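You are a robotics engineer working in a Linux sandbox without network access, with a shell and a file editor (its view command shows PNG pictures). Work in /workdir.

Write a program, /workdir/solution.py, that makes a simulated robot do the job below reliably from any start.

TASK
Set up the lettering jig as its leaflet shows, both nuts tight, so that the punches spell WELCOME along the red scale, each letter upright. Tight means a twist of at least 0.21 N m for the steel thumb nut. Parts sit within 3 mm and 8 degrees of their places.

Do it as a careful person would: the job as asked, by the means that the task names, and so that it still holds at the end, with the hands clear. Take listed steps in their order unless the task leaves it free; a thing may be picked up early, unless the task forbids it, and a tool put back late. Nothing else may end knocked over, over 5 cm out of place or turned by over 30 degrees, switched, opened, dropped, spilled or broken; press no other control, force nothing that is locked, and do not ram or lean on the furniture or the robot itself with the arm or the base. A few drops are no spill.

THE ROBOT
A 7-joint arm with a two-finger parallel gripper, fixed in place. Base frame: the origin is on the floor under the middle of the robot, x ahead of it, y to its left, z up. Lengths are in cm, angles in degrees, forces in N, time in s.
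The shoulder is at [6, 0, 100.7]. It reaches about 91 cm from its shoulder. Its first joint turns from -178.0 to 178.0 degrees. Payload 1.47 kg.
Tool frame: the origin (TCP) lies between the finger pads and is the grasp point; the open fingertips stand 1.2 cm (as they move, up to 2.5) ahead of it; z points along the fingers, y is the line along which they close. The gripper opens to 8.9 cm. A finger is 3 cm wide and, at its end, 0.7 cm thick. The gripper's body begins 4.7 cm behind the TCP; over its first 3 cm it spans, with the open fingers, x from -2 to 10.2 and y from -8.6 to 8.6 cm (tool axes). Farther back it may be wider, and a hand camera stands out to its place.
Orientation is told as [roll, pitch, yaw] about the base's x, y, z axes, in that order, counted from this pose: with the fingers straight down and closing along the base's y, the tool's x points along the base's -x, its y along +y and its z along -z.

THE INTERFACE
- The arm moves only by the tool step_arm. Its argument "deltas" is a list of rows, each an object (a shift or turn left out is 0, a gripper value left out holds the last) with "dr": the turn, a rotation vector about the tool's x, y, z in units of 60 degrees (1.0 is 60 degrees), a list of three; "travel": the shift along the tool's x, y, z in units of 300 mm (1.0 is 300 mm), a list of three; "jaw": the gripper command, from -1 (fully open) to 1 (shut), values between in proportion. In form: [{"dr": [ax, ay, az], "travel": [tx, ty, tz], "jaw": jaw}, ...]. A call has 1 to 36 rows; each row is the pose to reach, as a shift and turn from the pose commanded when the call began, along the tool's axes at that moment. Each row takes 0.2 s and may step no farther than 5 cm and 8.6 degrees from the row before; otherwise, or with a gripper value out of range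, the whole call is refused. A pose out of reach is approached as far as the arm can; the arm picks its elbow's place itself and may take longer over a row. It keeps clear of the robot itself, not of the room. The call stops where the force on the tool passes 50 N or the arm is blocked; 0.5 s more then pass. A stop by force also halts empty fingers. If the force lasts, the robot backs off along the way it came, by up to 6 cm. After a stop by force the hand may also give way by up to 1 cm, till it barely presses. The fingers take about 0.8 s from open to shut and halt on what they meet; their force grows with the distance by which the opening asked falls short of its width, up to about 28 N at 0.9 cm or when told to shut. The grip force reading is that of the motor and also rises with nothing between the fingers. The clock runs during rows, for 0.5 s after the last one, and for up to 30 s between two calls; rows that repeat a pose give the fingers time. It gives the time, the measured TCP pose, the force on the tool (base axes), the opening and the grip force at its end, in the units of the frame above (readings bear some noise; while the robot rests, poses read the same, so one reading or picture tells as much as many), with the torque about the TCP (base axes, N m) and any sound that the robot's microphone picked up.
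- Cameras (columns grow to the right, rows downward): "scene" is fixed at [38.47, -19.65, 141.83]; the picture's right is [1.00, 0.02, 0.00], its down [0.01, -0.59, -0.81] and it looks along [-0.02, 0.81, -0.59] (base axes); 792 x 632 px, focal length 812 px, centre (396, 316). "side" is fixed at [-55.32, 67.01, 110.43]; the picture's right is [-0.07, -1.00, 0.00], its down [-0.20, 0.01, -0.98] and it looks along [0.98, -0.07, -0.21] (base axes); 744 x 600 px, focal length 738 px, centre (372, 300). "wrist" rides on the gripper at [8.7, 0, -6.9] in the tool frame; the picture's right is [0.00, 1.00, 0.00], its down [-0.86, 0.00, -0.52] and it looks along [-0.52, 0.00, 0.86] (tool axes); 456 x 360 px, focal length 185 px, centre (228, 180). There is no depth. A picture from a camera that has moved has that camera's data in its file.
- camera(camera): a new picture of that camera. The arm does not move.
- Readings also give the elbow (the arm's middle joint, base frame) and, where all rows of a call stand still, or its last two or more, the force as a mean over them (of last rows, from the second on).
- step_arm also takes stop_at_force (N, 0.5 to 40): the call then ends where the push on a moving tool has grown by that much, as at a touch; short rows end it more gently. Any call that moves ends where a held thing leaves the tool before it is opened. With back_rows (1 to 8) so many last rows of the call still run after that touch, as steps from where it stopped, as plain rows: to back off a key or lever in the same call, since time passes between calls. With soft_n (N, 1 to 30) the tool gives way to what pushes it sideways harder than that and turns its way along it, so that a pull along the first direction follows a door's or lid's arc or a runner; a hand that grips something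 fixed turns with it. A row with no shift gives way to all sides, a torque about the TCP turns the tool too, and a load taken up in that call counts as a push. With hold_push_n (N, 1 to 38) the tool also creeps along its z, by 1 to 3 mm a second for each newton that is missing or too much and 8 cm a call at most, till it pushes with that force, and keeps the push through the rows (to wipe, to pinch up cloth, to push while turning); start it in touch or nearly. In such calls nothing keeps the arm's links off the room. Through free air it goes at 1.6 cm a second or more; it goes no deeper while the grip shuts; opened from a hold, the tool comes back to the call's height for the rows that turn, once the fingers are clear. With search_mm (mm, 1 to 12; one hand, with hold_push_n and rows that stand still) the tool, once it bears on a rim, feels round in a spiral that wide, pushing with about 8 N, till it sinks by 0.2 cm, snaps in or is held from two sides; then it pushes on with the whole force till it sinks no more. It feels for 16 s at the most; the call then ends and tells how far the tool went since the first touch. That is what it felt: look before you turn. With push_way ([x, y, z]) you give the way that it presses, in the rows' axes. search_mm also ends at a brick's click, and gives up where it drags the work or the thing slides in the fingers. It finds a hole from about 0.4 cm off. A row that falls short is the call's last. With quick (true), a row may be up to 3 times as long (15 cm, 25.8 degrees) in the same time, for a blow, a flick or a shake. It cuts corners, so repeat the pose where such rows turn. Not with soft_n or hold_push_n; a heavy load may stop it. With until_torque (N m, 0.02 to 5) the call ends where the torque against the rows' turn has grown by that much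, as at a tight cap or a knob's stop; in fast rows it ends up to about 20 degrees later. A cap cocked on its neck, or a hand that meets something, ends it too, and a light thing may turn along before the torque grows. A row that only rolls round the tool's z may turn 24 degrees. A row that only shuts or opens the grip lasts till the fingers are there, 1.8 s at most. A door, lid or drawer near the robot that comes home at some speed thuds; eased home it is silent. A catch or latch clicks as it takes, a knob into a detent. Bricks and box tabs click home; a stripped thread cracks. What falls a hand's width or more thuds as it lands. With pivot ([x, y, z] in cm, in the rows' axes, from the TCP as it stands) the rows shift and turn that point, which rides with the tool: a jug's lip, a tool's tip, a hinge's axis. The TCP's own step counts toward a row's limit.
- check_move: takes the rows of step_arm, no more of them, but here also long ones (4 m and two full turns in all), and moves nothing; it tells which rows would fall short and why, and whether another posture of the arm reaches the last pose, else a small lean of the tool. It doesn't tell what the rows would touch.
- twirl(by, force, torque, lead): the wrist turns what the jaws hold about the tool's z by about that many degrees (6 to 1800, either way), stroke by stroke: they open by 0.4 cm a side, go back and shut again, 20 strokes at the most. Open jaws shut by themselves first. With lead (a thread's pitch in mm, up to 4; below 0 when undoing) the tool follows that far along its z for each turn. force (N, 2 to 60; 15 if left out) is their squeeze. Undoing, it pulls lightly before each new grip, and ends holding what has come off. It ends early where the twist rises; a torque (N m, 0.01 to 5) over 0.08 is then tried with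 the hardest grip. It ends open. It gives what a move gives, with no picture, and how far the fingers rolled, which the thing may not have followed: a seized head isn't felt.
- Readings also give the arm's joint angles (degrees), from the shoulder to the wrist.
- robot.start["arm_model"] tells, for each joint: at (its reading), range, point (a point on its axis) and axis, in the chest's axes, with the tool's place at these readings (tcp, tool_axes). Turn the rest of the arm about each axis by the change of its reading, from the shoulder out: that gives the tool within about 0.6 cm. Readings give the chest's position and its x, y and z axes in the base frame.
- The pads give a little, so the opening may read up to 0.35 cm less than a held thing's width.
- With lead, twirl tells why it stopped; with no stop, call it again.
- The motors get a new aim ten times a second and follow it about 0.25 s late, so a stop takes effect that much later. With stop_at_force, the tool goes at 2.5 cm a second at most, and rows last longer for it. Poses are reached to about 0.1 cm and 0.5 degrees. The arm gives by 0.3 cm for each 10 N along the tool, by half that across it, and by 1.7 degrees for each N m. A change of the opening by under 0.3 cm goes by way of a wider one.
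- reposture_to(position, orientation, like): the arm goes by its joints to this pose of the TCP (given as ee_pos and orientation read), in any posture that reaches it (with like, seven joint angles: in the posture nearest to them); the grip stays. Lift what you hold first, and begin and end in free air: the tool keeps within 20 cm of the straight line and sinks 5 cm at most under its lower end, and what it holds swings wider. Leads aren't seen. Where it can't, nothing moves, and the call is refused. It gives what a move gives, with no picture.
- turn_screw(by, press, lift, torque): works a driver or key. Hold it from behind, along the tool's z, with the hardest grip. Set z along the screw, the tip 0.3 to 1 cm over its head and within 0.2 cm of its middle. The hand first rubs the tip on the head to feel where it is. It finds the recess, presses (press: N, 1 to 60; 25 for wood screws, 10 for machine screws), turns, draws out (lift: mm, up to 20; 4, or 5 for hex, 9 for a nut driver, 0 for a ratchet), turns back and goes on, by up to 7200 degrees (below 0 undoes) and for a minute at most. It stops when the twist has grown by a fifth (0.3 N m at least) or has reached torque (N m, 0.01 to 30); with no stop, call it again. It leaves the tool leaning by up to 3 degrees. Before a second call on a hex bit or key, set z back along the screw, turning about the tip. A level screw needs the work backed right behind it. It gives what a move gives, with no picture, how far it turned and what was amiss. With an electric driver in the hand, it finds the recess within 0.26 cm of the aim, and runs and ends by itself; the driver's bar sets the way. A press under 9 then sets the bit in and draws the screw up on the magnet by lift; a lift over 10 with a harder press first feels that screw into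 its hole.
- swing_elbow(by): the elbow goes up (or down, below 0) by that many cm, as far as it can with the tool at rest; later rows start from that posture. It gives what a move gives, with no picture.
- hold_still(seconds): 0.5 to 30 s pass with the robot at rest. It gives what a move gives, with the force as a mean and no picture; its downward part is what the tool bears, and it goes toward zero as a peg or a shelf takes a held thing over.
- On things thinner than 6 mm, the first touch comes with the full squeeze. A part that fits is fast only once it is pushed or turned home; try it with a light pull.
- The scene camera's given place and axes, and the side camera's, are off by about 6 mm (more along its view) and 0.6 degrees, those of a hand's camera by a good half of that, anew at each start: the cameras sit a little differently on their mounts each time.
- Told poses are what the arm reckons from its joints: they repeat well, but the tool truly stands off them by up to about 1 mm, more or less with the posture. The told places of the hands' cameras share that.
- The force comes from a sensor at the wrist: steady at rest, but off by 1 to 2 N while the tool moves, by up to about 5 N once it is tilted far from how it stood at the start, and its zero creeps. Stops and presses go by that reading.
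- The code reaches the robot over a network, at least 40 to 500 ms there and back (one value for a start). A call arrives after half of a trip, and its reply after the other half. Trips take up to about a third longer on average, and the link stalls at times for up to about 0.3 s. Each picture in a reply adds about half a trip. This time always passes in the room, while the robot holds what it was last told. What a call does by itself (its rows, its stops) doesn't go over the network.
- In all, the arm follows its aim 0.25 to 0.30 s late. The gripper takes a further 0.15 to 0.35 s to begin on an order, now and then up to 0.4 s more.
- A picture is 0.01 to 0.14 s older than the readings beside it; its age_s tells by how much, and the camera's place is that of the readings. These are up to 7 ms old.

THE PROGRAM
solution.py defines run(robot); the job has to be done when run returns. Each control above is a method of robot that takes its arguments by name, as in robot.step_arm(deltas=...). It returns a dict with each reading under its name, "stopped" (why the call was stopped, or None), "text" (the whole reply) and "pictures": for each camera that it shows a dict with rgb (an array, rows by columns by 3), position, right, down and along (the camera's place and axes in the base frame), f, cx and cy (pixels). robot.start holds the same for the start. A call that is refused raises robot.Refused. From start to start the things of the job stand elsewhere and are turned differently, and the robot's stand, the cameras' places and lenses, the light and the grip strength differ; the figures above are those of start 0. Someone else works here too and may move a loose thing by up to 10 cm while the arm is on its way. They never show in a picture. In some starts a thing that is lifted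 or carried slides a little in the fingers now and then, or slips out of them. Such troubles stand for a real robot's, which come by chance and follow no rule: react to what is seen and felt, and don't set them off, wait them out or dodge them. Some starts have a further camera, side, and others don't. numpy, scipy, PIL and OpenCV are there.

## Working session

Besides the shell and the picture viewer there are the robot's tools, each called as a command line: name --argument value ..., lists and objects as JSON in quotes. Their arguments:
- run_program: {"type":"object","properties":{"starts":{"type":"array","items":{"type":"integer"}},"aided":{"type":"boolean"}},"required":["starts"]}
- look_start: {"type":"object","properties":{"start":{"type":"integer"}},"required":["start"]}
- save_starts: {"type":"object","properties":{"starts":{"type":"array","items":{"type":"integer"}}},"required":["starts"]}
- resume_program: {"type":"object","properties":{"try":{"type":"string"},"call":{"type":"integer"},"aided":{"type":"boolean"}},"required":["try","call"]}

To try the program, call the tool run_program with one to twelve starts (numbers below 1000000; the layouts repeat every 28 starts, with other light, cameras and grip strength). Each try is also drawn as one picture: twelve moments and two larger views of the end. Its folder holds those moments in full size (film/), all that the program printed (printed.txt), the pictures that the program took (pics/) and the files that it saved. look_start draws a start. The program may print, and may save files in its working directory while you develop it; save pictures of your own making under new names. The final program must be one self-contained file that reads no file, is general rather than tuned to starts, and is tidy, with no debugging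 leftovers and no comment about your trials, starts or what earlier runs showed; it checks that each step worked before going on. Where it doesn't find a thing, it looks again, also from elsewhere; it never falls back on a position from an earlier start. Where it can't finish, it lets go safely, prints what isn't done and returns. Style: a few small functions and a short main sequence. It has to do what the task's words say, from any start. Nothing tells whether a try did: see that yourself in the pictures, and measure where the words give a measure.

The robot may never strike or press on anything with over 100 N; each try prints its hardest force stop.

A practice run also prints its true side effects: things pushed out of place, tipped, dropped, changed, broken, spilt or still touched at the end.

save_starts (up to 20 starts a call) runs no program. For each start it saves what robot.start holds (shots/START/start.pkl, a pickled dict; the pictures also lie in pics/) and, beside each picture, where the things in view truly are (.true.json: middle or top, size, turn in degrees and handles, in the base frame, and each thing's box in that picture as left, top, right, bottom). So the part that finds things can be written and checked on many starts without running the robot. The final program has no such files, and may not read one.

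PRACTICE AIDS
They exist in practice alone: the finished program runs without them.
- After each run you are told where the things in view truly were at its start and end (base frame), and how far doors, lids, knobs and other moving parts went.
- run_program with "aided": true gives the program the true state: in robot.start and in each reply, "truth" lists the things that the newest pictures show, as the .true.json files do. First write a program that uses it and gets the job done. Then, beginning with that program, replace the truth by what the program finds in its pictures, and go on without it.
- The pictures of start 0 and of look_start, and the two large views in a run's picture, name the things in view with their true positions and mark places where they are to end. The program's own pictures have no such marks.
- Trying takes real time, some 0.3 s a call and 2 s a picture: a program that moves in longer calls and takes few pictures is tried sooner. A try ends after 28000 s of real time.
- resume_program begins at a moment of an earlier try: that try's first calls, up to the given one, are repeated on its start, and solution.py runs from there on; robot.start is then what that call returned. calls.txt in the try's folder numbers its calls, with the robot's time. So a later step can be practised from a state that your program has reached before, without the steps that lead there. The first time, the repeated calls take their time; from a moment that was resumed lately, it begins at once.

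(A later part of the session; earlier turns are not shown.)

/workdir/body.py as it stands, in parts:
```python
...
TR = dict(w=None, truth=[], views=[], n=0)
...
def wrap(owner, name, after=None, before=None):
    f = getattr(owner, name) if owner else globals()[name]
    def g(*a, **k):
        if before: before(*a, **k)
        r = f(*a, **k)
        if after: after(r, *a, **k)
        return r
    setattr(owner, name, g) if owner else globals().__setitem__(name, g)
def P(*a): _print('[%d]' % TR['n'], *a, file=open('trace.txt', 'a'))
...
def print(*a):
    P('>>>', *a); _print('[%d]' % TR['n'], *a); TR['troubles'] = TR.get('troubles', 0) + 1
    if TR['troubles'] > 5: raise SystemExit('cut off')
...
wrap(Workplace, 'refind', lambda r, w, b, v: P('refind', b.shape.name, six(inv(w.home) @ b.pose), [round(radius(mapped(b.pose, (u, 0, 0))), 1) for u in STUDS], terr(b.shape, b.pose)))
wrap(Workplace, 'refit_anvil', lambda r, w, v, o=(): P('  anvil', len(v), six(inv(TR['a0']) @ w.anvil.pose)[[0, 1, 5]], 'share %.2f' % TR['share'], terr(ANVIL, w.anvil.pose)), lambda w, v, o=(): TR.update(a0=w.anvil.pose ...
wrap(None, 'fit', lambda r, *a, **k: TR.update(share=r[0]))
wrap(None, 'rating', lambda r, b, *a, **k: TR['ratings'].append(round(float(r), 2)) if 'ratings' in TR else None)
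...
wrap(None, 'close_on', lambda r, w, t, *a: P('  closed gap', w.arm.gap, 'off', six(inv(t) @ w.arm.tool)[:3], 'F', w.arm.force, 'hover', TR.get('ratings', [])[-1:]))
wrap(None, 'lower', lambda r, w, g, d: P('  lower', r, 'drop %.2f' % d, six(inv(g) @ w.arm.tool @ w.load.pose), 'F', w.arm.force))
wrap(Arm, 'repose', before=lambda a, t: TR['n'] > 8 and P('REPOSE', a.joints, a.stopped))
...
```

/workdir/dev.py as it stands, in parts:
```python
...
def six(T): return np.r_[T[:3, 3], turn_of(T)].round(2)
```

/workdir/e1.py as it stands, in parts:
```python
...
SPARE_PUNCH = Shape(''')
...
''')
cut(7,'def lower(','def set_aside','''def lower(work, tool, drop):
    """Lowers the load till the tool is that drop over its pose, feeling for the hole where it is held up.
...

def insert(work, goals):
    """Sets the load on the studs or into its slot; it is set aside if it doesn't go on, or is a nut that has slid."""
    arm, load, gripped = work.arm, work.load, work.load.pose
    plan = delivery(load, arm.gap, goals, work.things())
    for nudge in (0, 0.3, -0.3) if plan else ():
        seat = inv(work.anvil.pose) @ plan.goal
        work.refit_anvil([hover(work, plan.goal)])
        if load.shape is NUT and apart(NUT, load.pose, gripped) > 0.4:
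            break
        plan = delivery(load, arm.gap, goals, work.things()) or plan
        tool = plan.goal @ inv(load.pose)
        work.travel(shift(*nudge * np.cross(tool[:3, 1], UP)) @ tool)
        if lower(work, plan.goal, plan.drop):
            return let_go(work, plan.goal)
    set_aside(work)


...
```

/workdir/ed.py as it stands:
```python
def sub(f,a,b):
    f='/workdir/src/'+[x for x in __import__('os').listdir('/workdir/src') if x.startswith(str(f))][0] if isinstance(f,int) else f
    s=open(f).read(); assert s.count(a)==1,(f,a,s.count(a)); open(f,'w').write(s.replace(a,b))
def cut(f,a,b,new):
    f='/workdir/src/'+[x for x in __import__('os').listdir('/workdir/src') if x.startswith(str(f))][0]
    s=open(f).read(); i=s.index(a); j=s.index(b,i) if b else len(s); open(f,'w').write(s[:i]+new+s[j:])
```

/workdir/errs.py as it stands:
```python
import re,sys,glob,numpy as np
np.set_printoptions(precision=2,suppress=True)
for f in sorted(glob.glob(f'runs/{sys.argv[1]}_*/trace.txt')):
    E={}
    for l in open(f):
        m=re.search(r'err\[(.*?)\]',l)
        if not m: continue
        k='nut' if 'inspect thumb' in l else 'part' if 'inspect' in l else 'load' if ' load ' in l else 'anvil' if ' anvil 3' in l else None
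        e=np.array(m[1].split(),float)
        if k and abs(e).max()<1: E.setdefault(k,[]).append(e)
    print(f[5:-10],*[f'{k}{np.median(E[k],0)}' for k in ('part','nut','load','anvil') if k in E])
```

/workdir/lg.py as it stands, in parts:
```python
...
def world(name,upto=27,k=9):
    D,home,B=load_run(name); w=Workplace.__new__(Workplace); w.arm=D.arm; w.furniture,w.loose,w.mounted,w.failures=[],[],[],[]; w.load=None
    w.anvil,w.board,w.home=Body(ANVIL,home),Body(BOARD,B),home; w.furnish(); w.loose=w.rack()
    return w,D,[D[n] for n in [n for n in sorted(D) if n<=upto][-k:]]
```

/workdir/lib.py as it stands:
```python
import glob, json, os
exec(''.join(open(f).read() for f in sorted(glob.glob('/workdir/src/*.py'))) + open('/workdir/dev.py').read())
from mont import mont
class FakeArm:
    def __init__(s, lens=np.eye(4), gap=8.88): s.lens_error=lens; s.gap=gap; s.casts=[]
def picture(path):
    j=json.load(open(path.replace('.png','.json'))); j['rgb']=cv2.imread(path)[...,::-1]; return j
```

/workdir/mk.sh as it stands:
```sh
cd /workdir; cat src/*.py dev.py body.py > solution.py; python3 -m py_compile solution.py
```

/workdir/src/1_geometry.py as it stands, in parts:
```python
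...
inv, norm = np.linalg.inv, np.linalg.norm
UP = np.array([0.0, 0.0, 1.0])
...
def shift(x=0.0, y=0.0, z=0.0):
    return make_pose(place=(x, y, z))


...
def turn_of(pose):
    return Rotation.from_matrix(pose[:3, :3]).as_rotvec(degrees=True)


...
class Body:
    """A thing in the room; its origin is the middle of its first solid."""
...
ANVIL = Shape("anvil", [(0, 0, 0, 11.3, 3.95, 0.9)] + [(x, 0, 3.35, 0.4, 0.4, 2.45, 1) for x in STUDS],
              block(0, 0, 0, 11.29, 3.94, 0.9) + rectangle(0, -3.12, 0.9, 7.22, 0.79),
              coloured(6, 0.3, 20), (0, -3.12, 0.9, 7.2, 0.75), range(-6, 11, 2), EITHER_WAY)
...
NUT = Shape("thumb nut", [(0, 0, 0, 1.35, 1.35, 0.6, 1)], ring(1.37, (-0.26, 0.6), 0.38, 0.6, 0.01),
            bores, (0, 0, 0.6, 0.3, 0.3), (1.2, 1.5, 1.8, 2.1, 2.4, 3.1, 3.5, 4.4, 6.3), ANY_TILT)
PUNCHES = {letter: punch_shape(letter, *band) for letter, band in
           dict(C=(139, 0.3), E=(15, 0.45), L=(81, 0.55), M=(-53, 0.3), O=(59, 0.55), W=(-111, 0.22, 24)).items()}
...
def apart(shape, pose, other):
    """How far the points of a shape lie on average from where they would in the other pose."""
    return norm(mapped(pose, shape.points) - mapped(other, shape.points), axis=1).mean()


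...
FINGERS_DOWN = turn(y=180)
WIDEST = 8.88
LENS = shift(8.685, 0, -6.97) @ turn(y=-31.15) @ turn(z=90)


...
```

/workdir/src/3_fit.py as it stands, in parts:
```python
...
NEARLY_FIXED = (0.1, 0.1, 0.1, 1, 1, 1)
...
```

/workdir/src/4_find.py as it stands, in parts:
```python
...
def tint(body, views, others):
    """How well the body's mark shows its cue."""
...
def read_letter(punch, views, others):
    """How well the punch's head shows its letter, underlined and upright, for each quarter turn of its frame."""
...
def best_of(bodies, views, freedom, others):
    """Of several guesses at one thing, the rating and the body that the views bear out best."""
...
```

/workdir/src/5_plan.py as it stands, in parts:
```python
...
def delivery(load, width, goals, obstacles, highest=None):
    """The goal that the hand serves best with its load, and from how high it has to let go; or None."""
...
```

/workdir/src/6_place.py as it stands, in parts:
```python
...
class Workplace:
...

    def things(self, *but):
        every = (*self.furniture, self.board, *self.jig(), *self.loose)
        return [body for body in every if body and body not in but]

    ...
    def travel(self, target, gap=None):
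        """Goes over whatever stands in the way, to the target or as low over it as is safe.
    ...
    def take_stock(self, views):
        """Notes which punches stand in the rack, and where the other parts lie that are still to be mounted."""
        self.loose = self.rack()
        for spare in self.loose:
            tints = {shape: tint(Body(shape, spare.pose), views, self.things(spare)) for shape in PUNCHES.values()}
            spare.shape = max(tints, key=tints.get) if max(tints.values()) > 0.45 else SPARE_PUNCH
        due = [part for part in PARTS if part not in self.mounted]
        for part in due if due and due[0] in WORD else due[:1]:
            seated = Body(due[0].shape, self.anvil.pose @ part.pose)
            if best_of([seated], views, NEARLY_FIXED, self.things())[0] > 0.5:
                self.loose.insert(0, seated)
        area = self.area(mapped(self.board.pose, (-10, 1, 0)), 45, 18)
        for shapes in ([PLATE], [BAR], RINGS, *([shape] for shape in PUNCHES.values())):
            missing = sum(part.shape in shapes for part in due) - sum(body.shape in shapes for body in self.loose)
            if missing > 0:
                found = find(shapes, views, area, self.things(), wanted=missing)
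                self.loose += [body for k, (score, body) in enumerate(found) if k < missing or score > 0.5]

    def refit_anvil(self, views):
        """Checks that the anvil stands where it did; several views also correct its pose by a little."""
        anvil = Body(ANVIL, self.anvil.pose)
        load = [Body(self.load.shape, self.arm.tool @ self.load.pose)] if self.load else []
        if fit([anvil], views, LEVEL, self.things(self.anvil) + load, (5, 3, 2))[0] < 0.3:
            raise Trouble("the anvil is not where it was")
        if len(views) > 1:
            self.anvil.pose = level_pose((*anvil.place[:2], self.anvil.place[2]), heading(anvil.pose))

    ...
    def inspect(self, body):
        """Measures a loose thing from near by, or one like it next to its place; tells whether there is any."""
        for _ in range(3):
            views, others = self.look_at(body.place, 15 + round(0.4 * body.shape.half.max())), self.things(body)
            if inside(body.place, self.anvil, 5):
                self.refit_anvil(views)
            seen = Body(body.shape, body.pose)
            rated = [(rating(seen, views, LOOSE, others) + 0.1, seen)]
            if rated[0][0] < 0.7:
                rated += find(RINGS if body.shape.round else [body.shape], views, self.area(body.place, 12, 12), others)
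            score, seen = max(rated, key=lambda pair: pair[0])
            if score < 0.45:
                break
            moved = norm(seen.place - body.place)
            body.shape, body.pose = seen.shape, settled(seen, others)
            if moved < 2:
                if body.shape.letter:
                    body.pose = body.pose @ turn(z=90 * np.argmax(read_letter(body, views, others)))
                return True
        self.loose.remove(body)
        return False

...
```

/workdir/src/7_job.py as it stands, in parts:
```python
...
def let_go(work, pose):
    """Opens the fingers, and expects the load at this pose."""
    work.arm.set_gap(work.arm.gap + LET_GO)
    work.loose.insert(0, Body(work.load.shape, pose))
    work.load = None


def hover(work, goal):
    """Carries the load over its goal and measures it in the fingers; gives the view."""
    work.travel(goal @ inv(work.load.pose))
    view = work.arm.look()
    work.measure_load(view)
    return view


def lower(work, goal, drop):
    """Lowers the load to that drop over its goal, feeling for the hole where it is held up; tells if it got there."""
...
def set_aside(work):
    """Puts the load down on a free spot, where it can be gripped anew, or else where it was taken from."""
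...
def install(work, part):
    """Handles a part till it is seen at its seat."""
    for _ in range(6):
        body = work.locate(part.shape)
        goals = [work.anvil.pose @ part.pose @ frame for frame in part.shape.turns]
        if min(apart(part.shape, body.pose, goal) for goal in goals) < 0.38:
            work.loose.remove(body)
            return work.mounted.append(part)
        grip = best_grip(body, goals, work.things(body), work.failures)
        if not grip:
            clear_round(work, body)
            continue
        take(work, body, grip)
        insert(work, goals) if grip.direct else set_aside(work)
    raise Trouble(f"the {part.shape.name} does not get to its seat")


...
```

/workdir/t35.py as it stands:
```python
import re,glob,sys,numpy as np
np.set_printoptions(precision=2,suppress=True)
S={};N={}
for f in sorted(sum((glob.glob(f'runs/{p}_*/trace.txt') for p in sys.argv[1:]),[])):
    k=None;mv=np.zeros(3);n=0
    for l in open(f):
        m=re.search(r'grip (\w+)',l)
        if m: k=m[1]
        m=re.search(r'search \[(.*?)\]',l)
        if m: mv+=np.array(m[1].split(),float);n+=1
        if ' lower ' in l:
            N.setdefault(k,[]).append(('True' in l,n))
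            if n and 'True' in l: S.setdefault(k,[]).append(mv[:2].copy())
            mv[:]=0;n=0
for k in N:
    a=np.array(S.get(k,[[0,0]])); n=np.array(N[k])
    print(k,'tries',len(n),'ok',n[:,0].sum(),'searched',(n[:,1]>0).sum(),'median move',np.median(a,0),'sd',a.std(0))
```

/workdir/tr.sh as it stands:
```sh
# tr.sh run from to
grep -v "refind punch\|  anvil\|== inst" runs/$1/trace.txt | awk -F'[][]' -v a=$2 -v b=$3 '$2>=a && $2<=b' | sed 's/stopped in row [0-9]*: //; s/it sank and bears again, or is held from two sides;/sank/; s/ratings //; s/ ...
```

```bash
cd /workdir && cat >> e1.py <<'E'
cut(7,'def insert(','def set_aside','''def insert(work, part):
    """Sets the load on the studs or into its slot; it is set aside if it doesn't go on, or is a nut that has slid."""
    arm, load, gripped = work.arm, work.load, work.load.pose
    plan = delivery(load, arm.gap, work.seats(part), work.things())
    for nudge in np.array([0, 0.3, -0.3]) / max(1, load.shape.half[0]) if plan else ():
        work.refit_anvil([hover(work, plan.goal)])
        if load.shape is NUT and apart(NUT, load.pose, gripped) > 0.4:
            break
        plan = delivery(load, arm.gap, work.seats(part), work.things()) or plan
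        tool = plan.goal @ inv(load.pose)
        tool = shift(*nudge * np.cross(tool[:3, 1], UP) - OVERREACH * work.home[:3, 1]) @ tool
        work.travel(tool)
        if lower(work, tool, plan.drop):
            return let_go(work, plan.goal)
    set_aside(work)


''')
sub(1,'''WIDEST = 8.88
''','''WIDEST = 8.88
OVERREACH = 0.07  # The stretched arm stands this much farther out than it reads.
''')
sub(7,'''        goals = [work.anvil.pose @ part.pose @ frame for frame in part.shape.turns]
        if min(apart(part.shape, body.pose, goal) for goal in goals) < 0.38:''','''        goals = work.seats(part)
        if min(apart(part.shape, body.pose, goal) for goal in goals) < 0.65:''')
sub(7,'insert(work, goals) if grip.direct','insert(work, part) if grip.direct')
sub(6,'''    def things(self, *but):''','''    def seats(self, part):
        return [self.anvil.pose @ part.pose @ frame for frame in part.shape.turns]

    def things(self, *but):''')
sub(6,'''        """Checks that the anvil stands where it did; several views also correct its pose by a little."""''','''        """Corrects the anvil's pose by a little; a single view counts only where it shows a clear shift."""''')
sub(6,'''        if len(views) > 1:
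''','''        if len(views) > 1 or apart(ANVIL, anvil.pose, self.anvil.pose) > 0.25:
''')
sub(6,'''            tints = {shape: tint(Body(shape, spare.pose), views, self.things(spare)) for shape in PUNCHES.values()}
            spare.shape = max(tints, key=tints.get) if max(tints.values()) > 0.45 else SPARE_PUNCH
''','''            others = self.things(spare)
            score, punch = max(((tint(punch, views, others), punch) for punch in
                                (Body(shape, spare.pose) for shape in PUNCHES.values())), key=lambda pair: pair[0])
            if score > 0.25 and best_of([punch], views, NEARLY_FIXED, others)[0] > 0.25:
                spare.shape = punch.shape
''')
sub(6,'''np.argmax(read_letter(body, views, others)))''','''np.argmax(read_letter(body, views, others) + (0.03, 0, 0, 0)))''')
sub('body.py','''wrap(None, 'fit', lambda r, *a, **k: TR.update(share=r[0]))''','''wrap(None, 'fit', lambda r, *a, **k: TR.update(share=r[0], fitted=a[0][0].pose))''')
sub('body.py','''six(inv(TR['a0']) @ w.anvil.pose)[[0, 1, 5]], 'share''','''six(inv(TR['a0']) @ TR['fitted'])[[0, 1, 5]], 'share''')
sub('body.py','''six(inv(g) @ w.arm.tool @ w.load.pose), 'F', w.arm.force))''','''(w.arm.tool - g)[:3, 3], turn_of(inv(g) @ w.arm.tool), 'F', w.arm.force))
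wrap(Arm, 'wiggle', lambda r, a: P('    wiggle', (a.tool - TR['t0'])[:3, 3], 'z %.2f' % TR['t0'][2, 3], (a.stopped or '')[:70]), lambda a: TR.update(t0=a.tool))''')
E
python3 e1.py && sh mk.sh && cat > t37.py <<'E'
from lg import *
import sys,glob
for r in sorted(sum((glob.glob(f'runs/{p}_*') for p in sys.argv[1:]),[])):
    if not os.path.exists(r+'/log.pkl'): continue
    w,D,V=world(r[5:])
    row=[]
    for k,sp in enumerate(w.loose):
        o=w.things(sp)
        t={l:tint(Body(s,sp.pose),V,o) for l,s in PUNCHES.items()}
        b=max(t,key=t.get)
        row.append('%s%.2f'%(b,best_of([Body(PUNCHES[b],sp.pose)],V,NEARLY_FIXED,o)[0]))
    print(r[5:].ljust(12),*row)
E
python3 t37.py 030 029
```

```text
029_start0   L0.01 C0.80 E0.80 E0.81 L0.71 M0.76 E0.00 O0.83 W0.83
029_start13  O0.03 C0.90 E0.91 E0.84 L0.81 M0.82 E0.01 O0.77 W0.84
029_start21  O0.03 C0.79 E0.76 E0.71 L0.77 M0.75 E0.02 O0.80 W0.71
029_start22  L0.01 C0.82 E0.83 E0.84 L0.82 M0.75 E0.01 O0.87 W0.87
029_start24  L0.00 C0.72 E0.71 E0.73 L0.72 M0.76 M0.87 O0.90 W0.81
029_start26  L0.01 C0.86 E0.87 E0.80 L0.81 M0.80 E0.01 O0.86 W0.87
029_start27  O0.01 C0.82 E0.89 E0.83 L0.79 M0.80 E0.01 O0.78 W0.79
029_start3   O0.13 C0.80 E0.85 E0.81 L0.79 M0.82 E0.01 O0.79 W0.79
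030_start0   L0.00 C0.76 E0.81 E0.78 L0.70 M0.77 E0.01 O0.83 W0.84
030_start10  O0.01 C0.85 E0.87 E0.81 L0.78 M0.74 M0.78 O0.78 W0.73
030_start13  O0.03 C0.88 E0.94 E0.87 L0.82 M0.79 E0.01 O0.78 W0.83
030_start24  L0.00 C0.74 E0.78 E0.75 L0.69 M0.73 M0.83 O0.89 W0.83
030_start4   L0.01 C0.87 E0.85 E0.82 L0.77 M0.74 M0.70 O0.76 W0.83
030_start7   O0.01 C0.77 E0.78 E0.71 L0.72 M0.85 M0.85 O0.83 W0.74
```

run_program --starts '[4,24,1,2,6,19,25,15,8,14]' --aided true

```text
start 4: the program ran to its end; ended at 1477 s after 462 calls; force stops 0; side effects: none; picture: runs/031_start4/film.png
truly, at the start (base frame, cm): blank door plate middle [39.9, 37.1, 75.9], turned -45.0 degrees; blue guide bar middle [44.5, 41.7, 76.6], turned -45.0 degrees; black spacer middle [50.6, 26.5, 75.5], turned 158.0 degrees; black spacer middle [63.4, 23.1, 75.5], turned -45.0 degrees; green letter punch middle [45.8, 50.4, 78.4], turned -45.0 degrees; red letter punch middle [48.9, 47.3, 78.4], turned -45.0 degrees; red letter punch middle [52.0, 44.1, 78.4], turned -45.0 degrees; yellow letter punch middle [55.1, 41.0, 78.4], turned -45.0 degrees; purple letter punch middle [58.3, 37.9, 78.4], turned -45.0 degrees; orange letter punch middle [64.5, 31.7, 78.4], turned -45.0 degrees; blue letter punch middle [67.6, 28.6, 78.4], turned -45.0 degrees; steel thumb nut middle [57.8, 33.6, 75.4], turned -43.0 degrees; steel thumb nut middle [52.0, 19.9, 75.1], turned 74.0 degrees; white letter punch middle [42.7, 53.5, 78.4], turned -45.0 degrees; punch board middle [50.2, 36.1, 75.5], turned -45.0 degrees; jig anvil middle [28.3, 64.4, 77.3], turned -45.0 degrees
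truly, at the end (base frame, cm): blank door plate middle [27.0, 62.9, 75.9], turned -36.0 degrees; blue guide bar middle [27.0, 63.0, 78.3], turned -36.0 degrees; black spacer middle [19.4, 68.5, 76.8], turned -148.0 degrees; black spacer middle [34.6, 57.3, 76.8], turned -29.0 degrees; green letter punch middle [27.0, 63.0, 79.7], turned -36.0 degrees; red letter punch middle [23.8, 65.3, 79.7], turned -36.0 degrees; red letter punch middle [31.8, 59.4, 79.7], turned -36.0 degrees; yellow letter punch middle [25.4, 64.1, 79.7], turned -36.0 degrees; purple letter punch middle [30.2, 60.6, 79.7], turned -36.0 degrees; orange letter punch middle [28.6, 61.8, 79.7], turned -36.0 degrees; blue letter punch middle [22.2, 66.5, 79.7], turned -36.0 degrees; steel thumb nut middle [19.4, 68.4, 79.7], turned -32.0 degrees; steel thumb nut middle [34.6, 57.4, 79.7], turned 66.0 degrees; jig anvil middle [27.0, 62.9, 77.3], turned -36.0 degrees; white letter punch middle [42.7, 53.5, 78.4], turned -45.0 degrees; jig leaflet middle [41.7, 78.5, 87.9], turned -45.0 degrees
[170] Trouble: it found no way there; nothing moved.
[367] Trouble: the part slipped out of the fingers.
[461] The jig is set up.

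start 24: the program ran to its end; ended at 1300 s after 416 calls; force stops 0; side effects: jig nut0 is still touched; picture: runs/031_start24/film.png
truly, at the start (base frame, cm): blank door plate middle [36.4, 41.4, 75.9], turned -45.0 degrees; blue guide bar middle [39.4, 43.5, 76.6], turned 134.0 degrees; black spacer middle [47.5, 25.0, 75.1], turned -110.0 degrees; black spacer middle [38.9, 30.7, 74.7], turned -2.0 degrees; green letter punch middle [42.3, 54.7, 78.4], turned -45.0 degrees; red letter punch middle [45.4, 51.6, 78.4], turned -45.0 degrees; red letter punch middle [48.6, 48.5, 78.4], turned -45.0 degrees; yellow letter punch middle [51.7, 45.4, 78.4], turned -45.0 degrees; purple letter punch middle [54.8, 42.3, 78.4], turned -45.0 degrees; orange letter punch middle [61.0, 36.0, 78.4], turned -45.0 degrees; blue letter punch middle [64.1, 32.9, 78.4], turned -45.0 degrees; steel thumb nut middle [47.1, 44.7, 75.4], turned 46.0 degrees; steel thumb nut middle [51.5, 33.5, 75.4], turned 18.0 degrees; jig anvil middle [24.7, 67.9, 77.3], turned -45.0 degrees; white letter punch middle [39.2, 57.8, 78.4], turned -45.0 degrees; punch board middle [46.7, 40.4, 75.5], turned -45.0 degrees
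truly, at the end (base frame, cm): blank door plate middle [22.9, 64.7, 75.9], turned -29.0 degrees; blue guide bar middle [23.0, 64.8, 78.3], turned 152.0 degrees; black spacer middle [31.2, 60.2, 76.8], turned -97.0 degrees; black spacer middle [14.7, 69.2, 76.8], turned 30.0 degrees; green letter punch middle [42.3, 54.7, 78.4], turned -45.0 degrees; red letter punch middle [45.4, 51.6, 78.4], turned -45.0 degrees; red letter punch middle [48.6, 48.5, 78.4], turned -45.0 degrees; yellow letter punch middle [51.7, 45.4, 78.4], turned -45.0 degrees; purple letter punch middle [54.8, 42.3, 78.4], turned -45.0 degrees; orange letter punch middle [61.0, 36.0, 78.4], turned -45.0 degrees; blue letter punch middle [64.1, 32.9, 78.4], turned -45.0 degrees; steel thumb nut middle [14.7, 69.2, 79.7], turned 27.0 degrees; steel thumb nut middle [31.2, 60.2, 80.5], turned 40.0 degrees; jig anvil middle [23.0, 64.7, 77.3], turned -28.0 degrees; jig leaflet middle [38.1, 82.0, 87.9], turned -45.0 degrees; white letter punch middle [39.2, 57.8, 78.4], turned -45.0 degrees
[231] Trouble: the thumb nut is not tight.
[268] Trouble: the thumb nut is not tight.
[305] Trouble: the thumb nut is not tight.
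[342] Trouble: the thumb nut is not tight.
[379] Trouble: the thumb nut is not tight.
[416] Trouble: the thumb nut is not tight.
cut off

start 1: the program ran to its end; ended at 1399 s after 408 calls; force stops 0; side effects: none; picture: runs/031_start1/film.png
truly, at the start (base frame, cm): blank door plate middle [43.2, 27.0, 75.9], turned -45.0 degrees; blue guide bar middle [47.9, 31.6, 76.6], turned -45.0 degrees; black spacer middle [60.6, 36.1, 75.2], turned 27.0 degrees; black spacer middle [37.4, 24.8, 74.7], turned 79.0 degrees; green letter punch middle [49.2, 40.3, 78.4], turned -45.0 degrees; red letter punch middle [52.3, 37.2, 78.4], turned -45.0 degrees; red letter punch middle [55.4, 34.0, 78.4], turned -45.0 degrees; yellow letter punch middle [58.5, 30.9, 78.4], turned -45.0 degrees; purple letter punch middle [61.6, 27.8, 78.4], turned -45.0 degrees; orange letter punch middle [67.8, 21.6, 78.4], turned -45.0 degrees; blue letter punch middle [70.9, 18.4, 78.4], turned -45.0 degrees; steel thumb nut middle [66.2, 15.1, 75.4], turned -92.0 degrees; steel thumb nut middle [58.8, 6.5, 75.1], turned 91.0 degrees; white letter punch middle [46.1, 43.4, 78.4], turned -45.0 degrees; punch board middle [53.6, 26.0, 75.5], turned -45.0 degrees; pink letter punch middle [64.7, 24.7, 78.4], turned -45.0 degrees
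truly, at the end (base frame, cm): blank door plate middle [31.7, 53.7, 75.9], turned 134.0 degrees; blue guide bar middle [31.7, 53.7, 78.3], turned 134.0 degrees; black spacer middle [38.3, 46.9, 76.8], turned 69.0 degrees; black spacer middle [25.2, 60.3, 76.8], turned 121.0 degrees; green letter punch middle [31.7, 53.7, 79.7], turned -46.0 degrees; red letter punch middle [28.9, 56.6, 79.7], turned -46.0 degrees; red letter punch middle [35.9, 49.4, 79.7], turned -46.0 degrees; yellow letter punch middle [30.3, 55.1, 79.7], turned -46.0 degrees; purple letter punch middle [34.5, 50.8, 79.7], turned -46.0 degrees; orange letter punch middle [33.1, 52.3, 79.7], turned -46.0 degrees; blue letter punch middle [27.5, 58.0, 79.7], turned -46.0 degrees; steel thumb nut middle [25.2, 60.4, 79.7], turned -64.0 degrees; steel thumb nut middle [38.3, 46.9, 79.7], turned 86.0 degrees; jig anvil middle [31.7, 53.6, 77.3], turned -46.0 degrees; white letter punch middle [46.1, 43.4, 78.4], turned -45.0 degrees; jig leaflet middle [45.2, 67.9, 87.9], turned -45.0 degrees
[138] Trouble: the thumb nut is no longer where it was.
[407] The jig is set up.

start 2: the program ran to its end; ended at 1385 s after 387 calls; force stops 0; side effects: none; picture: runs/031_start2/film.png
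truly, at the start (base frame, cm): blank door plate middle [30.8, 41.7, 75.9], turned -45.0 degrees; blue guide bar middle [39.0, 42.6, 76.6], turned 117.0 degrees; black spacer middle [34.4, 27.8, 74.7], turned -112.0 degrees; black spacer middle [45.1, 26.9, 75.5], turned 30.0 degrees; green letter punch middle [36.6, 55.0, 78.4], turned -45.0 degrees; red letter punch middle [39.8, 51.9, 78.4], turned -45.0 degrees; red letter punch middle [42.9, 48.8, 78.4], turned -45.0 degrees; yellow letter punch middle [46.0, 45.7, 78.4], turned -45.0 degrees; purple letter punch middle [49.1, 42.6, 78.4], turned -45.0 degrees; orange letter punch middle [55.4, 36.4, 78.4], turned -45.0 degrees; blue letter punch middle [58.5, 33.4, 78.4], turned -45.0 degrees; steel thumb nut middle [50.3, 29.7, 75.4], turned -136.0 degrees; steel thumb nut middle [18.6, 44.9, 74.6], turned -153.0 degrees; white letter punch middle [33.5, 58.1, 78.4], turned -45.0 degrees; punch board middle [41.1, 40.7, 75.5], turned -45.0 degrees; pink letter punch middle [52.3, 39.5, 78.4], turned -45.0 degrees
truly, at the end (base frame, cm): blank door plate middle [17.6, 67.4, 75.9], turned -43.0 degrees; blue guide bar middle [17.6, 67.5, 78.3], turned 138.0 degrees; black spacer middle [24.6, 61.1, 76.8], turned -95.0 degrees; black spacer middle [10.7, 73.9, 76.8], turned 55.0 degrees; green letter punch middle [17.6, 67.5, 79.7], turned -43.0 degrees; red letter punch middle [14.6, 70.2, 79.7], turned -42.0 degrees; red letter punch middle [22.1, 63.4, 79.7], turned -43.0 degrees; yellow letter punch middle [16.2, 68.8, 79.7], turned -42.0 degrees; purple letter punch middle [20.6, 64.8, 79.7], turned -43.0 degrees; orange letter punch middle [19.1, 66.2, 79.7], turned -44.0 degrees; blue letter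 punch middle [13.2, 71.5, 79.7], turned -42.0 degrees; steel thumb nut middle [24.5, 61.1, 79.7], turned -152.0 degrees; steel thumb nut middle [10.7, 73.8, 79.7], turned -178.0 degrees; jig anvil middle [17.6, 67.5, 77.3], turned -43.0 degrees; white letter punch middle [33.5, 58.1, 78.4], turned -45.0 degrees; jig leaflet middle [31.1, 82.0, 87.9], turned -45.0 degrees
[386] The jig is set up.

start 6: the program ran to its end; ended at 1401 s after 438 calls; force stops 0; side effects: none; picture: runs/031_start6/film.png
truly, at the start (base frame, cm): blank door plate middle [37.6, 43.3, 75.9], turned -45.0 degrees; blue guide bar middle [42.3, 48.0, 76.6], turned -45.0 degrees; black spacer middle [45.1, 30.8, 75.1], turned -55.0 degrees; black spacer middle [61.2, 29.4, 75.5], turned -45.0 degrees; green letter punch middle [43.5, 56.6, 78.4], turned -45.0 degrees; red letter punch middle [46.7, 53.5, 78.4], turned -45.0 degrees; red letter punch middle [49.8, 50.4, 78.4], turned -45.0 degrees; yellow letter punch middle [52.9, 47.3, 78.4], turned -45.0 degrees; purple letter punch middle [56.0, 44.2, 78.4], turned -45.0 degrees; orange letter punch middle [62.3, 38.0, 78.4], turned -45.0 degrees; blue letter punch middle [65.4, 34.9, 78.4], turned -45.0 degrees; steel thumb nut middle [51.3, 36.6, 75.4], turned 15.0 degrees; steel thumb nut middle [47.5, 23.7, 74.6], turned -162.0 degrees; pink letter punch middle [59.2, 41.1, 78.4], turned -45.0 degrees; punch board middle [48.0, 42.3, 75.5], turned -45.0 degrees; bag of polishing chalk middle [68.8, 45.2, 74.7]
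truly, at the end (base frame, cm): blank door plate middle [24.4, 67.1, 75.9], turned -40.0 degrees; blue guide bar middle [24.5, 67.1, 78.3], turned -40.0 degrees; black spacer middle [31.6, 61.0, 76.8], turned -127.0 degrees; black spacer middle [17.2, 73.1, 76.8], turned -3.0 degrees; green letter punch middle [24.4, 67.1, 79.7], turned -40.0 degrees; red letter punch middle [21.4, 69.7, 79.7], turned -40.0 degrees; red letter punch middle [29.0, 63.2, 79.7], turned -40.0 degrees; yellow letter punch middle [22.9, 68.4, 79.7], turned -40.0 degrees; purple letter punch middle [27.5, 64.5, 79.7], turned -40.0 degrees; orange letter punch middle [26.0, 65.8, 79.7], turned -40.0 degrees; blue letter punch middle [19.8, 70.9, 79.7], turned -40.0 degrees; steel thumb nut middle [31.6, 61.0, 79.7], turned 4.0 degrees; steel thumb nut middle [17.2, 73.1, 79.7], turned -164.0 degrees; jig anvil middle [24.4, 67.0, 77.3], turned -40.0 degrees; white letter punch middle [40.4, 59.7, 78.4], turned -45.0 degrees; jig leaflet middle [38.1, 82.0, 87.9], turned -45.0 degrees
[248] Trouble: the part slipped out of the fingers.
[437] The jig is set up.

start 19: the program ran to its end; ended at 1411 s after 436 calls; force stops 0; side effects: none; picture: runs/031_start19/film.png
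truly, at the start (base frame, cm): blank door plate middle [39.9, 44.1, 75.9], turned -45.0 degrees; blue guide bar middle [49.0, 42.1, 76.5], turned 138.0 degrees; black spacer middle [51.1, 58.8, 74.7], turned -99.0 degrees; black spacer middle [42.4, 32.0, 74.7], turned -128.0 degrees; green letter punch middle [45.8, 57.4, 78.4], turned -45.0 degrees; red letter punch middle [48.9, 54.3, 78.4], turned -45.0 degrees; red letter punch middle [52.0, 51.2, 78.4], turned -45.0 degrees; yellow letter punch middle [55.1, 48.1, 78.4], turned -45.0 degrees; purple letter punch middle [58.2, 45.0, 78.4], turned -45.0 degrees; orange letter punch middle [64.5, 38.8, 78.4], turned -45.0 degrees; blue letter punch middle [67.6, 35.7, 78.4], turned -45.0 degrees; steel thumb nut middle [32.9, 43.4, 74.6], turned -29.0 degrees; steel thumb nut middle [38.5, 37.4, 74.6], turned 37.0 degrees
truly, at the end (base frame, cm): blank door plate middle [26.7, 69.6, 75.9], turned -32.0 degrees; blue guide bar middle [26.8, 69.6, 78.3], turned -32.0 degrees; black spacer middle [18.8, 74.6, 76.8], turned -100.0 degrees; green letter punch middle [26.9, 69.6, 79.7], turned -32.0 degrees; red letter punch middle [23.5, 71.8, 79.7], turned -32.0 degrees; red letter punch middle [31.9, 66.4, 79.7], turned -32.0 degrees; yellow letter punch middle [25.2, 70.7, 79.7], turned -32.0 degrees; purple letter punch middle [30.2, 67.5, 79.7], turned -32.0 degrees; orange letter punch middle [28.6, 68.6, 79.7], turned -32.0 degrees; blue letter punch middle [21.8, 72.8, 79.7], turned -32.0 degrees; steel thumb nut middle [34.7, 64.6, 79.7], turned -49.0 degrees; steel thumb nut middle [18.8, 74.6, 79.7], turned 23.0 degrees; jig anvil middle [26.8, 69.6, 77.3], turned -32.0 degrees; white letter punch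 middle [42.7, 60.5, 78.4], turned -45.0 degrees; jig leaflet middle [41.7, 85.6, 87.9], turned -45.0 degrees; punch board middle [50.2, 43.2, 75.5], turned -45.0 degrees
[435] The jig is set up.

start 25: the program ran to its end; ended at 1478 s after 446 calls; force stops 0; side effects: none; picture: runs/031_start25/film.png
truly, at the start (base frame, cm): blank door plate middle [37.5, 41.3, 75.9], turned -46.0 degrees; blue guide bar middle [59.5, 31.0, 76.1], turned -50.0 degrees; black spacer middle [46.6, 22.2, 74.7], turned -138.0 degrees; black spacer middle [43.0, 26.6, 74.7], turned 103.0 degrees; green letter punch middle [43.6, 54.5, 78.4], turned -46.0 degrees; red letter punch middle [46.7, 51.4, 78.4], turned -46.0 degrees; red letter punch middle [49.8, 48.2, 78.4], turned -46.0 degrees; yellow letter punch middle [52.9, 45.1, 78.4], turned -46.0 degrees; purple letter punch middle [55.9, 41.9, 78.4], turned -46.0 degrees; orange letter punch middle [62.1, 35.6, 78.4], turned -46.0 degrees; blue letter punch middle [65.1, 32.5, 78.4], turned -46.0 degrees; steel thumb nut middle [37.7, 31.4, 74.6], turned 5.0 degrees; steel thumb nut middle [49.2, 40.3, 75.4], turned 45.0 degrees; white letter punch middle [40.6, 57.7, 78.4], turned -46.0 degrees; punch board middle [47.8, 40.2, 75.5], turned -46.0 degrees; jig anvil middle [24.7, 67.9, 77.3], turned -45.0 degrees
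truly, at the end (base frame, cm): blank door plate middle [24.3, 66.8, 75.9], turned -40.0 degrees; blue guide bar middle [24.3, 66.9, 78.3], turned 140.0 degrees; black spacer middle [31.5, 60.8, 76.8], turned -106.0 degrees; black spacer middle [17.3, 72.9, 76.8], turned 133.0 degrees; green letter punch middle [24.3, 66.9, 79.7], turned -40.0 degrees; red letter punch middle [21.2, 69.5, 79.7], turned -40.0 degrees; red letter punch middle [28.9, 63.0, 79.7], turned -40.0 degrees; yellow letter punch middle [22.8, 68.2, 79.7], turned -40.0 degrees; purple letter punch middle [27.4, 64.3, 79.7], turned -41.0 degrees; orange letter punch middle [25.8, 65.6, 79.7], turned -40.0 degrees; blue letter punch middle [19.8, 70.8, 79.7], turned -40.0 degrees; steel thumb nut middle [31.5, 60.8, 79.7], turned -7.0 degrees; steel thumb nut middle [17.2, 72.9, 79.7], turned 34.0 degrees; jig anvil middle [24.4, 66.8, 77.3], turned -40.0 degrees; white letter punch middle [40.6, 57.7, 78.4], turned -46.0 degrees; jig leaflet middle [38.1, 82.0, 87.9], turned -45.0 degrees
[137] Trouble: the part slipped out of the fingers.
[445] The jig is set up.

start 15: the program ran to its end; ended at 1364 s after 405 calls; force stops 0; side effects: none; picture: runs/031_start15/film.png
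truly, at the start (base frame, cm): blank door plate middle [36.3, 33.5, 75.9], turned -45.0 degrees; blue guide bar middle [46.9, 37.1, 76.1], turned -45.0 degrees; black spacer middle [49.3, 27.7, 75.5], turned 149.0 degrees; black spacer middle [59.4, 35.9, 74.7], turned 60.0 degrees; green letter punch middle [42.3, 46.8, 78.4], turned -45.0 degrees; red letter punch middle [45.4, 43.7, 78.4], turned -45.0 degrees; red letter punch middle [48.5, 40.6, 78.4], turned -45.0 degrees; yellow letter punch middle [51.6, 37.5, 78.4], turned -45.0 degrees; purple letter punch middle [54.7, 34.4, 78.4], turned -45.0 degrees; orange letter punch middle [60.9, 28.2, 78.4], turned -45.0 degrees; blue letter punch middle [64.1, 25.1, 78.4], turned -45.0 degrees; steel thumb nut middle [51.8, 42.9, 74.6], turned -114.0 degrees; steel thumb nut middle [48.3, 13.4, 74.6], turned -41.0 degrees; white letter punch middle [39.2, 49.9, 78.4], turned -45.0 degrees; jig anvil middle [24.7, 60.8, 77.3], turned -45.0 degrees; punch board middle [46.7, 32.5, 75.5], turned -45.0 degrees
truly, at the end (base frame, cm): blank door plate middle [24.6, 60.7, 75.9], turned -45.0 degrees; blue guide bar middle [24.6, 60.8, 78.3], turned 135.0 degrees; black spacer middle [18.1, 67.5, 76.8], turned -171.0 degrees; black spacer middle [31.3, 54.1, 76.8], turned 83.0 degrees; green letter punch middle [24.7, 60.8, 79.7], turned -46.0 degrees; red letter punch middle [28.8, 56.5, 79.7], turned -46.0 degrees; red letter punch middle [21.8, 63.6, 79.7], turned -45.0 degrees; yellow letter punch middle [23.2, 62.2, 79.7], turned -45.0 degrees; purple letter punch middle [27.4, 58.0, 79.7], turned -45.0 degrees; orange letter punch middle [26.1, 59.4, 79.7], turned -46.0 degrees; blue letter punch middle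 [20.4, 65.0, 79.7], turned -45.0 degrees; steel thumb nut middle [18.1, 67.5, 79.7], turned -111.0 degrees; steel thumb nut middle [31.3, 54.1, 79.7], turned -33.0 degrees; jig anvil middle [24.7, 60.8, 77.3], turned -45.0 degrees; white letter punch middle [39.2, 49.9, 78.4], turned -45.0 degrees; jig leaflet middle [38.1, 74.9, 87.9], turned -45.0 degrees
[404] The jig is set up.

start 8: the program ran to its end; ended at 1329 s after 402 calls; force stops 0; side effects: none; picture: runs/031_start8/film.png
truly, at the start (base frame, cm): blank door plate middle [39.9, 30.0, 75.9], turned -45.0 degrees; blue guide bar middle [44.5, 34.7, 76.6], turned -45.0 degrees; black spacer middle [59.7, 12.8, 75.5], turned -179.0 degrees; black spacer middle [44.3, 19.0, 74.7], turned 137.0 degrees; green letter punch middle [45.8, 43.3, 78.4], turned -45.0 degrees; red letter punch middle [48.9, 40.2, 78.4], turned -45.0 degrees; red letter punch middle [52.0, 37.1, 78.4], turned -45.0 degrees; yellow letter punch middle [55.1, 34.0, 78.4], turned -45.0 degrees; purple letter punch middle [58.3, 30.9, 78.4], turned -45.0 degrees; orange letter punch middle [64.5, 24.6, 78.4], turned -45.0 degrees; blue letter punch middle [67.6, 21.5, 78.4], turned -45.0 degrees; steel thumb nut middle [52.1, 41.9, 75.0], turned -48.0 degrees; steel thumb nut middle [51.3, 10.4, 74.6], turned -130.0 degrees; jig anvil middle [28.3, 57.3, 77.3], turned -45.0 degrees; white letter punch middle [42.7, 46.4, 78.4], turned -45.0 degrees; jig leaflet middle [41.7, 71.4, 87.9], turned -45.0 degrees
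truly, at the end (base frame, cm): blank door plate middle [28.2, 57.3, 75.9], turned 135.0 degrees; blue guide bar middle [28.2, 57.3, 78.3], turned 135.0 degrees; black spacer middle [21.6, 63.9, 76.8], turned -119.0 degrees; black spacer middle [34.9, 50.7, 76.8], turned 157.0 degrees; green letter punch middle [28.2, 57.3, 79.7], turned -46.0 degrees; red letter punch middle [25.4, 60.1, 79.7], turned -45.0 degrees; red letter punch middle [32.5, 53.1, 79.7], turned -45.0 degrees; yellow letter punch middle [26.8, 58.7, 79.7], turned -45.0 degrees; purple letter punch middle [31.1, 54.4, 79.7], turned -45.0 degrees; orange letter punch middle [29.7, 55.9, 79.7], turned -45.0 degrees; blue letter punch middle [24.0, 61.5, 79.7], turned -45.0 degrees; steel thumb nut middle [34.9, 50.6, 79.7], turned -68.0 degrees; steel thumb nut middle [21.6, 63.9, 79.7], turned -110.0 degrees; jig anvil middle [28.3, 57.3, 77.3], turned -45.0 degrees; white letter punch middle [42.7, 46.4, 78.4], turned -45.0 degrees; jig leaflet middle [41.7, 71.4, 87.9], turned -45.0 degrees
[310] Trouble: the part slipped out of the fingers.
[401] The jig is set up.

start 14: the program ran to its end; ended at 1351 s after 408 calls; force stops 0; side effects: none; picture: runs/031_start14/film.png
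truly, at the start (base frame, cm): blank door plate middle [36.3, 26.5, 75.9], turned -45.0 degrees; blue guide bar middle [38.9, 32.4, 76.6], turned 126.0 degrees; black spacer middle [48.0, 41.4, 75.1], turned -148.0 degrees; black spacer middle [50.1, 5.3, 74.7], turned 172.0 degrees; green letter punch middle [42.3, 39.8, 78.4], turned -45.0 degrees; red letter punch middle [45.4, 36.6, 78.4], turned -45.0 degrees; red letter punch middle [48.5, 33.5, 78.4], turned -45.0 degrees; yellow letter punch middle [51.6, 30.4, 78.4], turned -45.0 degrees; purple letter punch middle [54.7, 27.3, 78.4], turned -45.0 degrees; orange letter punch middle [60.9, 21.1, 78.4], turned -45.0 degrees; blue letter punch middle [64.1, 18.0, 78.4], turned -45.0 degrees; steel thumb nut middle [45.6, 9.8, 74.6], turned -109.0 degrees; steel thumb nut middle [48.0, 15.1, 75.4], turned 22.0 degrees; white letter punch middle [39.2, 42.9, 78.4], turned -45.0 degrees; punch board middle [46.7, 25.5, 75.5], turned -45.0 degrees; pink letter punch middle [57.8, 24.2, 78.4], turned -45.0 degrees
truly, at the end (base frame, cm): blank door plate middle [24.7, 53.8, 75.9], turned 135.0 degrees; blue guide bar middle [24.8, 53.7, 78.3], turned 135.0 degrees; black spacer middle [31.4, 47.0, 76.8], turned -141.0 degrees; black spacer middle [18.1, 60.4, 76.8], turned -156.0 degrees; green letter punch middle [24.7, 53.7, 79.7], turned -45.0 degrees; red letter punch middle [21.9, 56.6, 79.7], turned -45.0 degrees; red letter punch middle [29.0, 49.5, 79.7], turned -44.0 degrees; yellow letter punch middle [23.3, 55.2, 79.7], turned -45.0 degrees; purple letter punch middle [27.6, 50.9, 79.7], turned -45.0 degrees; orange letter punch middle [26.2, 52.3, 79.7], turned -45.0 degrees; blue letter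 punch middle [20.5, 57.9, 79.7], turned -45.0 degrees; steel thumb nut middle [31.4, 47.1, 79.7], turned -123.0 degrees; steel thumb nut middle [18.1, 60.4, 79.7], turned 44.0 degrees; jig anvil middle [24.7, 53.7, 77.3], turned -45.0 degrees; white letter punch middle [39.2, 42.9, 78.4], turned -45.0 degrees; jig leaflet middle [38.1, 67.9, 87.9], turned -45.0 degrees
[293] Trouble: the part slipped out of the fingers.
[407] The jig is set up.
```

```bash
cd /workdir; sh tr.sh 031_start24 140 275 170; echo; grep -h "nut height" runs/031_*/trace.txt | awk '{printf "%s ", $4} END{print ""}'; grep -h " rise" runs/031_*/trace.txt | cut -c1-70; python3 errs.py 031; python3 t35.py 031
```

```text
[143] inspect spacer True [-25.3 3.3 2.3] 0.62 0.62 1 err[-0.13 0.29 -0.07] tilt 0/0 in anvil [9.48 0.01 1.9 0. 0. -59.62]
[149] inspect guide bar True [-32. -10.9 0.3] 0.65 0.65 1 err[-0.01 0.26 -0.07] tilt 0/0 
[149] grip guide bar cost 0.12 direct True open 4.6 lean 0 wrist 55 spare 16.0 hold [0. 0. 2.]
[153] closed gap 3.21 off [-0.04 -0.01 0.02] F [-0.1 -0.1 0.1] hover [0.83]
[156] load [-0.01 0.09 0.28 -0.04 -0.03 0. ] err[-0.1 0.11 0.25] tilt 0/0
[159] search [0.24 -0.19 -3.21] z 83.46 sank 
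[160] lower True drop 0.00 [0.22 -0.13 0.31] [-0.24 0.13 -0.1 ] F [0.4 0.4 -2.1]
[167] inspect guide bar True [-34.3 0.6 4.1] 0.79 0.79 1 err[-0.05 0.3 0.26] tilt 7/0 in anvil [0.12 0.11 3.73 0.03 -11.24 179.17]
[173] inspect thumb nut True [-3. 3.4 1. ] 0.67 0.67 1 err[-0.01 0.36 0.03] tilt 0/0 
[173] grip thumb nut cost 1.35 direct True open 3.3 lean 0 wrist 10 spare 12.2 hold [0.8 0. 2.17]
[177] closed gap 2.76 off [-0.02 0.07 -0.01] F [0.6 -0.1 0.4] hover []
[180] load [-0.2 0.08 0.14 -0.01 -0.27 0 ] err[-0.24 0.01 0.17] tilt 0/0
[183] search [0.01 -0.09 -0.76] z 83.38 sank 
[184] lower True drop 0.00 [0.05 -0.07 0.14] [0.09 0.17 0.08] F [0.3 -1.3 0.4]
[191] inspect thumb nut True [-43.2 -2.3 6.3] 0.68 0.68 1 err[-0.15 0.25 0.31] tilt 3/0 in anvil [-9.31 0. 5.98 2.93 -1. -40.03]
[197] inspect thumb nut True [8.2 -1.4 1. ] 0.53 0.65 1027 err[0.1 0.27 0.02] tilt 0/0 
[197] grip thumb nut cost 0.35 direct True open 4.1 lean 0 wrist 5 spare 15.7 hold [0 0. 2.17]
[201] closed gap 2.64 off [0.03 -0.02 -0.05] F [0.2 0.5 0.4] hover [0.77]
[204] load [-0.2 0.08 0.15 -0.03 -0.46 0 ] err[-0.23 0.11 0.19] tilt 0/0
[207] search [-0.06 -0.34 -0.85] z 83.43 
[208] lower True drop 0.00 [-0.04 -0.31 0.09] [0.27 0.06 -0.3 ] F [-0.4 0.1 0.2]
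[215] inspect thumb nut True [-25.2 3.1 6.3] 0.64 0.64 1 err[-0.05 0.34 0.28] tilt 3/0 in anvil [9.55 0.02 5.94 2.68 -0.5 -63.42]
[223] nut height 5.96
[226] twirl None [14.55, 69.28, 82.81] [0.02, -0.01, 0.0]
[227] twirl None [14.43, 69.34, 82.49] [-0.02, -0.01, 0.0]
[228] twirl None [14.42, 69.32, 82.2] [0.02, 0.07, 0.0]
[229] twirl the twist at the wrist rose to the torque asked for [14.47, 69.35, 82.19] [0.02, 0.03, 0.0]
[231] nut height 5.16
[231] >>> Trouble: the thumb nut is not tight.
[255] refind anvil [0.76 -3.58 0 0. 0.01 16.51] [np.float64(69.9), np.float64(65.5)] 
[255] stock -CEELM-OW []
[263] nut height 5.20
[266] twirl the twist at the wrist rose to the torque asked for [14.53, 69.43, 82.26] [0.08, 0.0, -0.01]
[268] nut height 5.22
[268] >>> Trouble: the thumb nut is not tight.

5.64 4.90 5.67 4.92 4.91 4.90 5.59 4.78 5.56 4.83 4.82 4.82 5.61 4.86 5.63 4.88 4.85 4.86 5.69 4.92 5.70 4.95 4.94 4.93 5.71 4.97 5.71 4.96 4.97 4.97 5.96 5.16 5.20 5.22 5.22 5.18 5.18 5.17 5.20 5.20 5.21 5.19 5.67 4.94 5.70 4.94 4.91 4.92 5.64 4.86 5.64 4.89 4.87 4.88 5.70 4.95 5.69 4.95 4.95 4.95 5.68 4.94 5.67 4.90 4.90 4.89 
[29] rise -0.21 level 74.23 [ 8.  -9.   2.6] [-0.8 -0.4  0.3] [-0.23  
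[29] rise -0.05 level 74.03 [10.1 -1.   2.8] [ 0.1 -0.6  0.5] [ 0.03  
[29] rise -0.07 level 74.04 [ 8.  -9.   2.8] [ 0.2 -0.2  0. ] [ 0.02  
[29] rise -0.27 level 74.20 [ 7.9 -9.   2.6] [-0.2  0.2  0.4] [-0.4   
[29] rise -0.11 level 74.05 [-18.   -1.    2.7] [ 0.7  0.  -0.1] [ 0.2
[29] rise -0.36 level 74.28 [16.  -7.   2.5] [0.2 0.7 0. ] [-0.18 -0.4
[29] rise -0.06 level 73.95 [ 8.  -7.   2.8] [ 0.3 -0.2  0.8] [ 0.16  
[29] rise -0.10 level 74.09 [-24.  -11.    1.9] [ 0.  -0.3  0.4] [ 0.1
[29] rise -0.12 level 74.07 [12.1 -7.   2.7] [-0.1  0.1  0.6] [-0.   -
[29] rise -0.11 level 74.10 [ 8.  -9.   2.7] [-0.1 -0.2  0.3] [ 0.2   
031_start1 part[0.04 0.16 0.02] nut[0.04 0.14 0.08] load[0.   0.14 0.02] anvil[0.08 0.18 0.02]
031_start14 part[-0.16  0.11 -0.11] nut[-0.13  0.11 -0.04] load[-0.17  0.08 -0.06] anvil[-0.11  0.09 -0.03]
031_start15 part[ 0.05 -0.11 -0.09] nut[ 0.08 -0.1  -0.02] load[ 0.07 -0.16 -0.04] anvil[ 0.14 -0.14 -0.02]
031_start19 part[-0.01  0.03 -0.05] nut[0.01 0.07 0.  ] load[-0.01  0.02 -0.07] anvil[ 0.01  0.03 -0.06]
031_start2 part[-0.07 -0.02 -0.06] nut[-0.04 -0.01 -0.04] load[-0.05 -0.06 -0.11] anvil[-0.05  0.01 -0.05]
031_start24 part[-0.01  0.25  0.01] nut[-0.03  0.31  0.16] load[-0.18  0.11  0.2 ] anvil[-0.23  0.29 -0.07]
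031_start25 part[-0.13 -0.02 -0.05] nut[-0.11 -0.02 -0.04] load[-0.11 -0.07 -0.15] anvil[-0.12 -0.01 -0.1 ]
031_start4 part[ 0.   -0.06 -0.04] nut[ 0.03 -0.04  0.01] load[-0.02 -0.1  -0.01] anvil[ 0.07 -0.05 -0.01]
031_start6 part[0.   0.03 0.  ] nut[-0.01  0.04 -0.01] load[-0.02 -0.04 -0.04] anvil[ 0.02  0.01 -0.05]
031_start8 part[-0.05  0.05 -0.04] nut[-0.02  0.12  0.08] load[-0.04  0.09 -0.01] anvil[-0.05  0.06  0.  ]
door tries 10 ok 10 searched 7 median move [-0.03  0.04] sd [0.09 0.07]
spacer tries 20 ok 20 searched 11 median move [-0.02  0.05] sd [0.14 0.16]
guide tries 10 ok 10 searched 4 median move [ 0.18 -0.04] sd [0.05 0.1 ]
thumb tries 20 ok 20 searched 10 median move [-0.03 -0.08] sd [0.08 0.15]
punch tries 63 ok 63 searched 2 median move [-0.01  0.15] sd [0.1  0.06]
```

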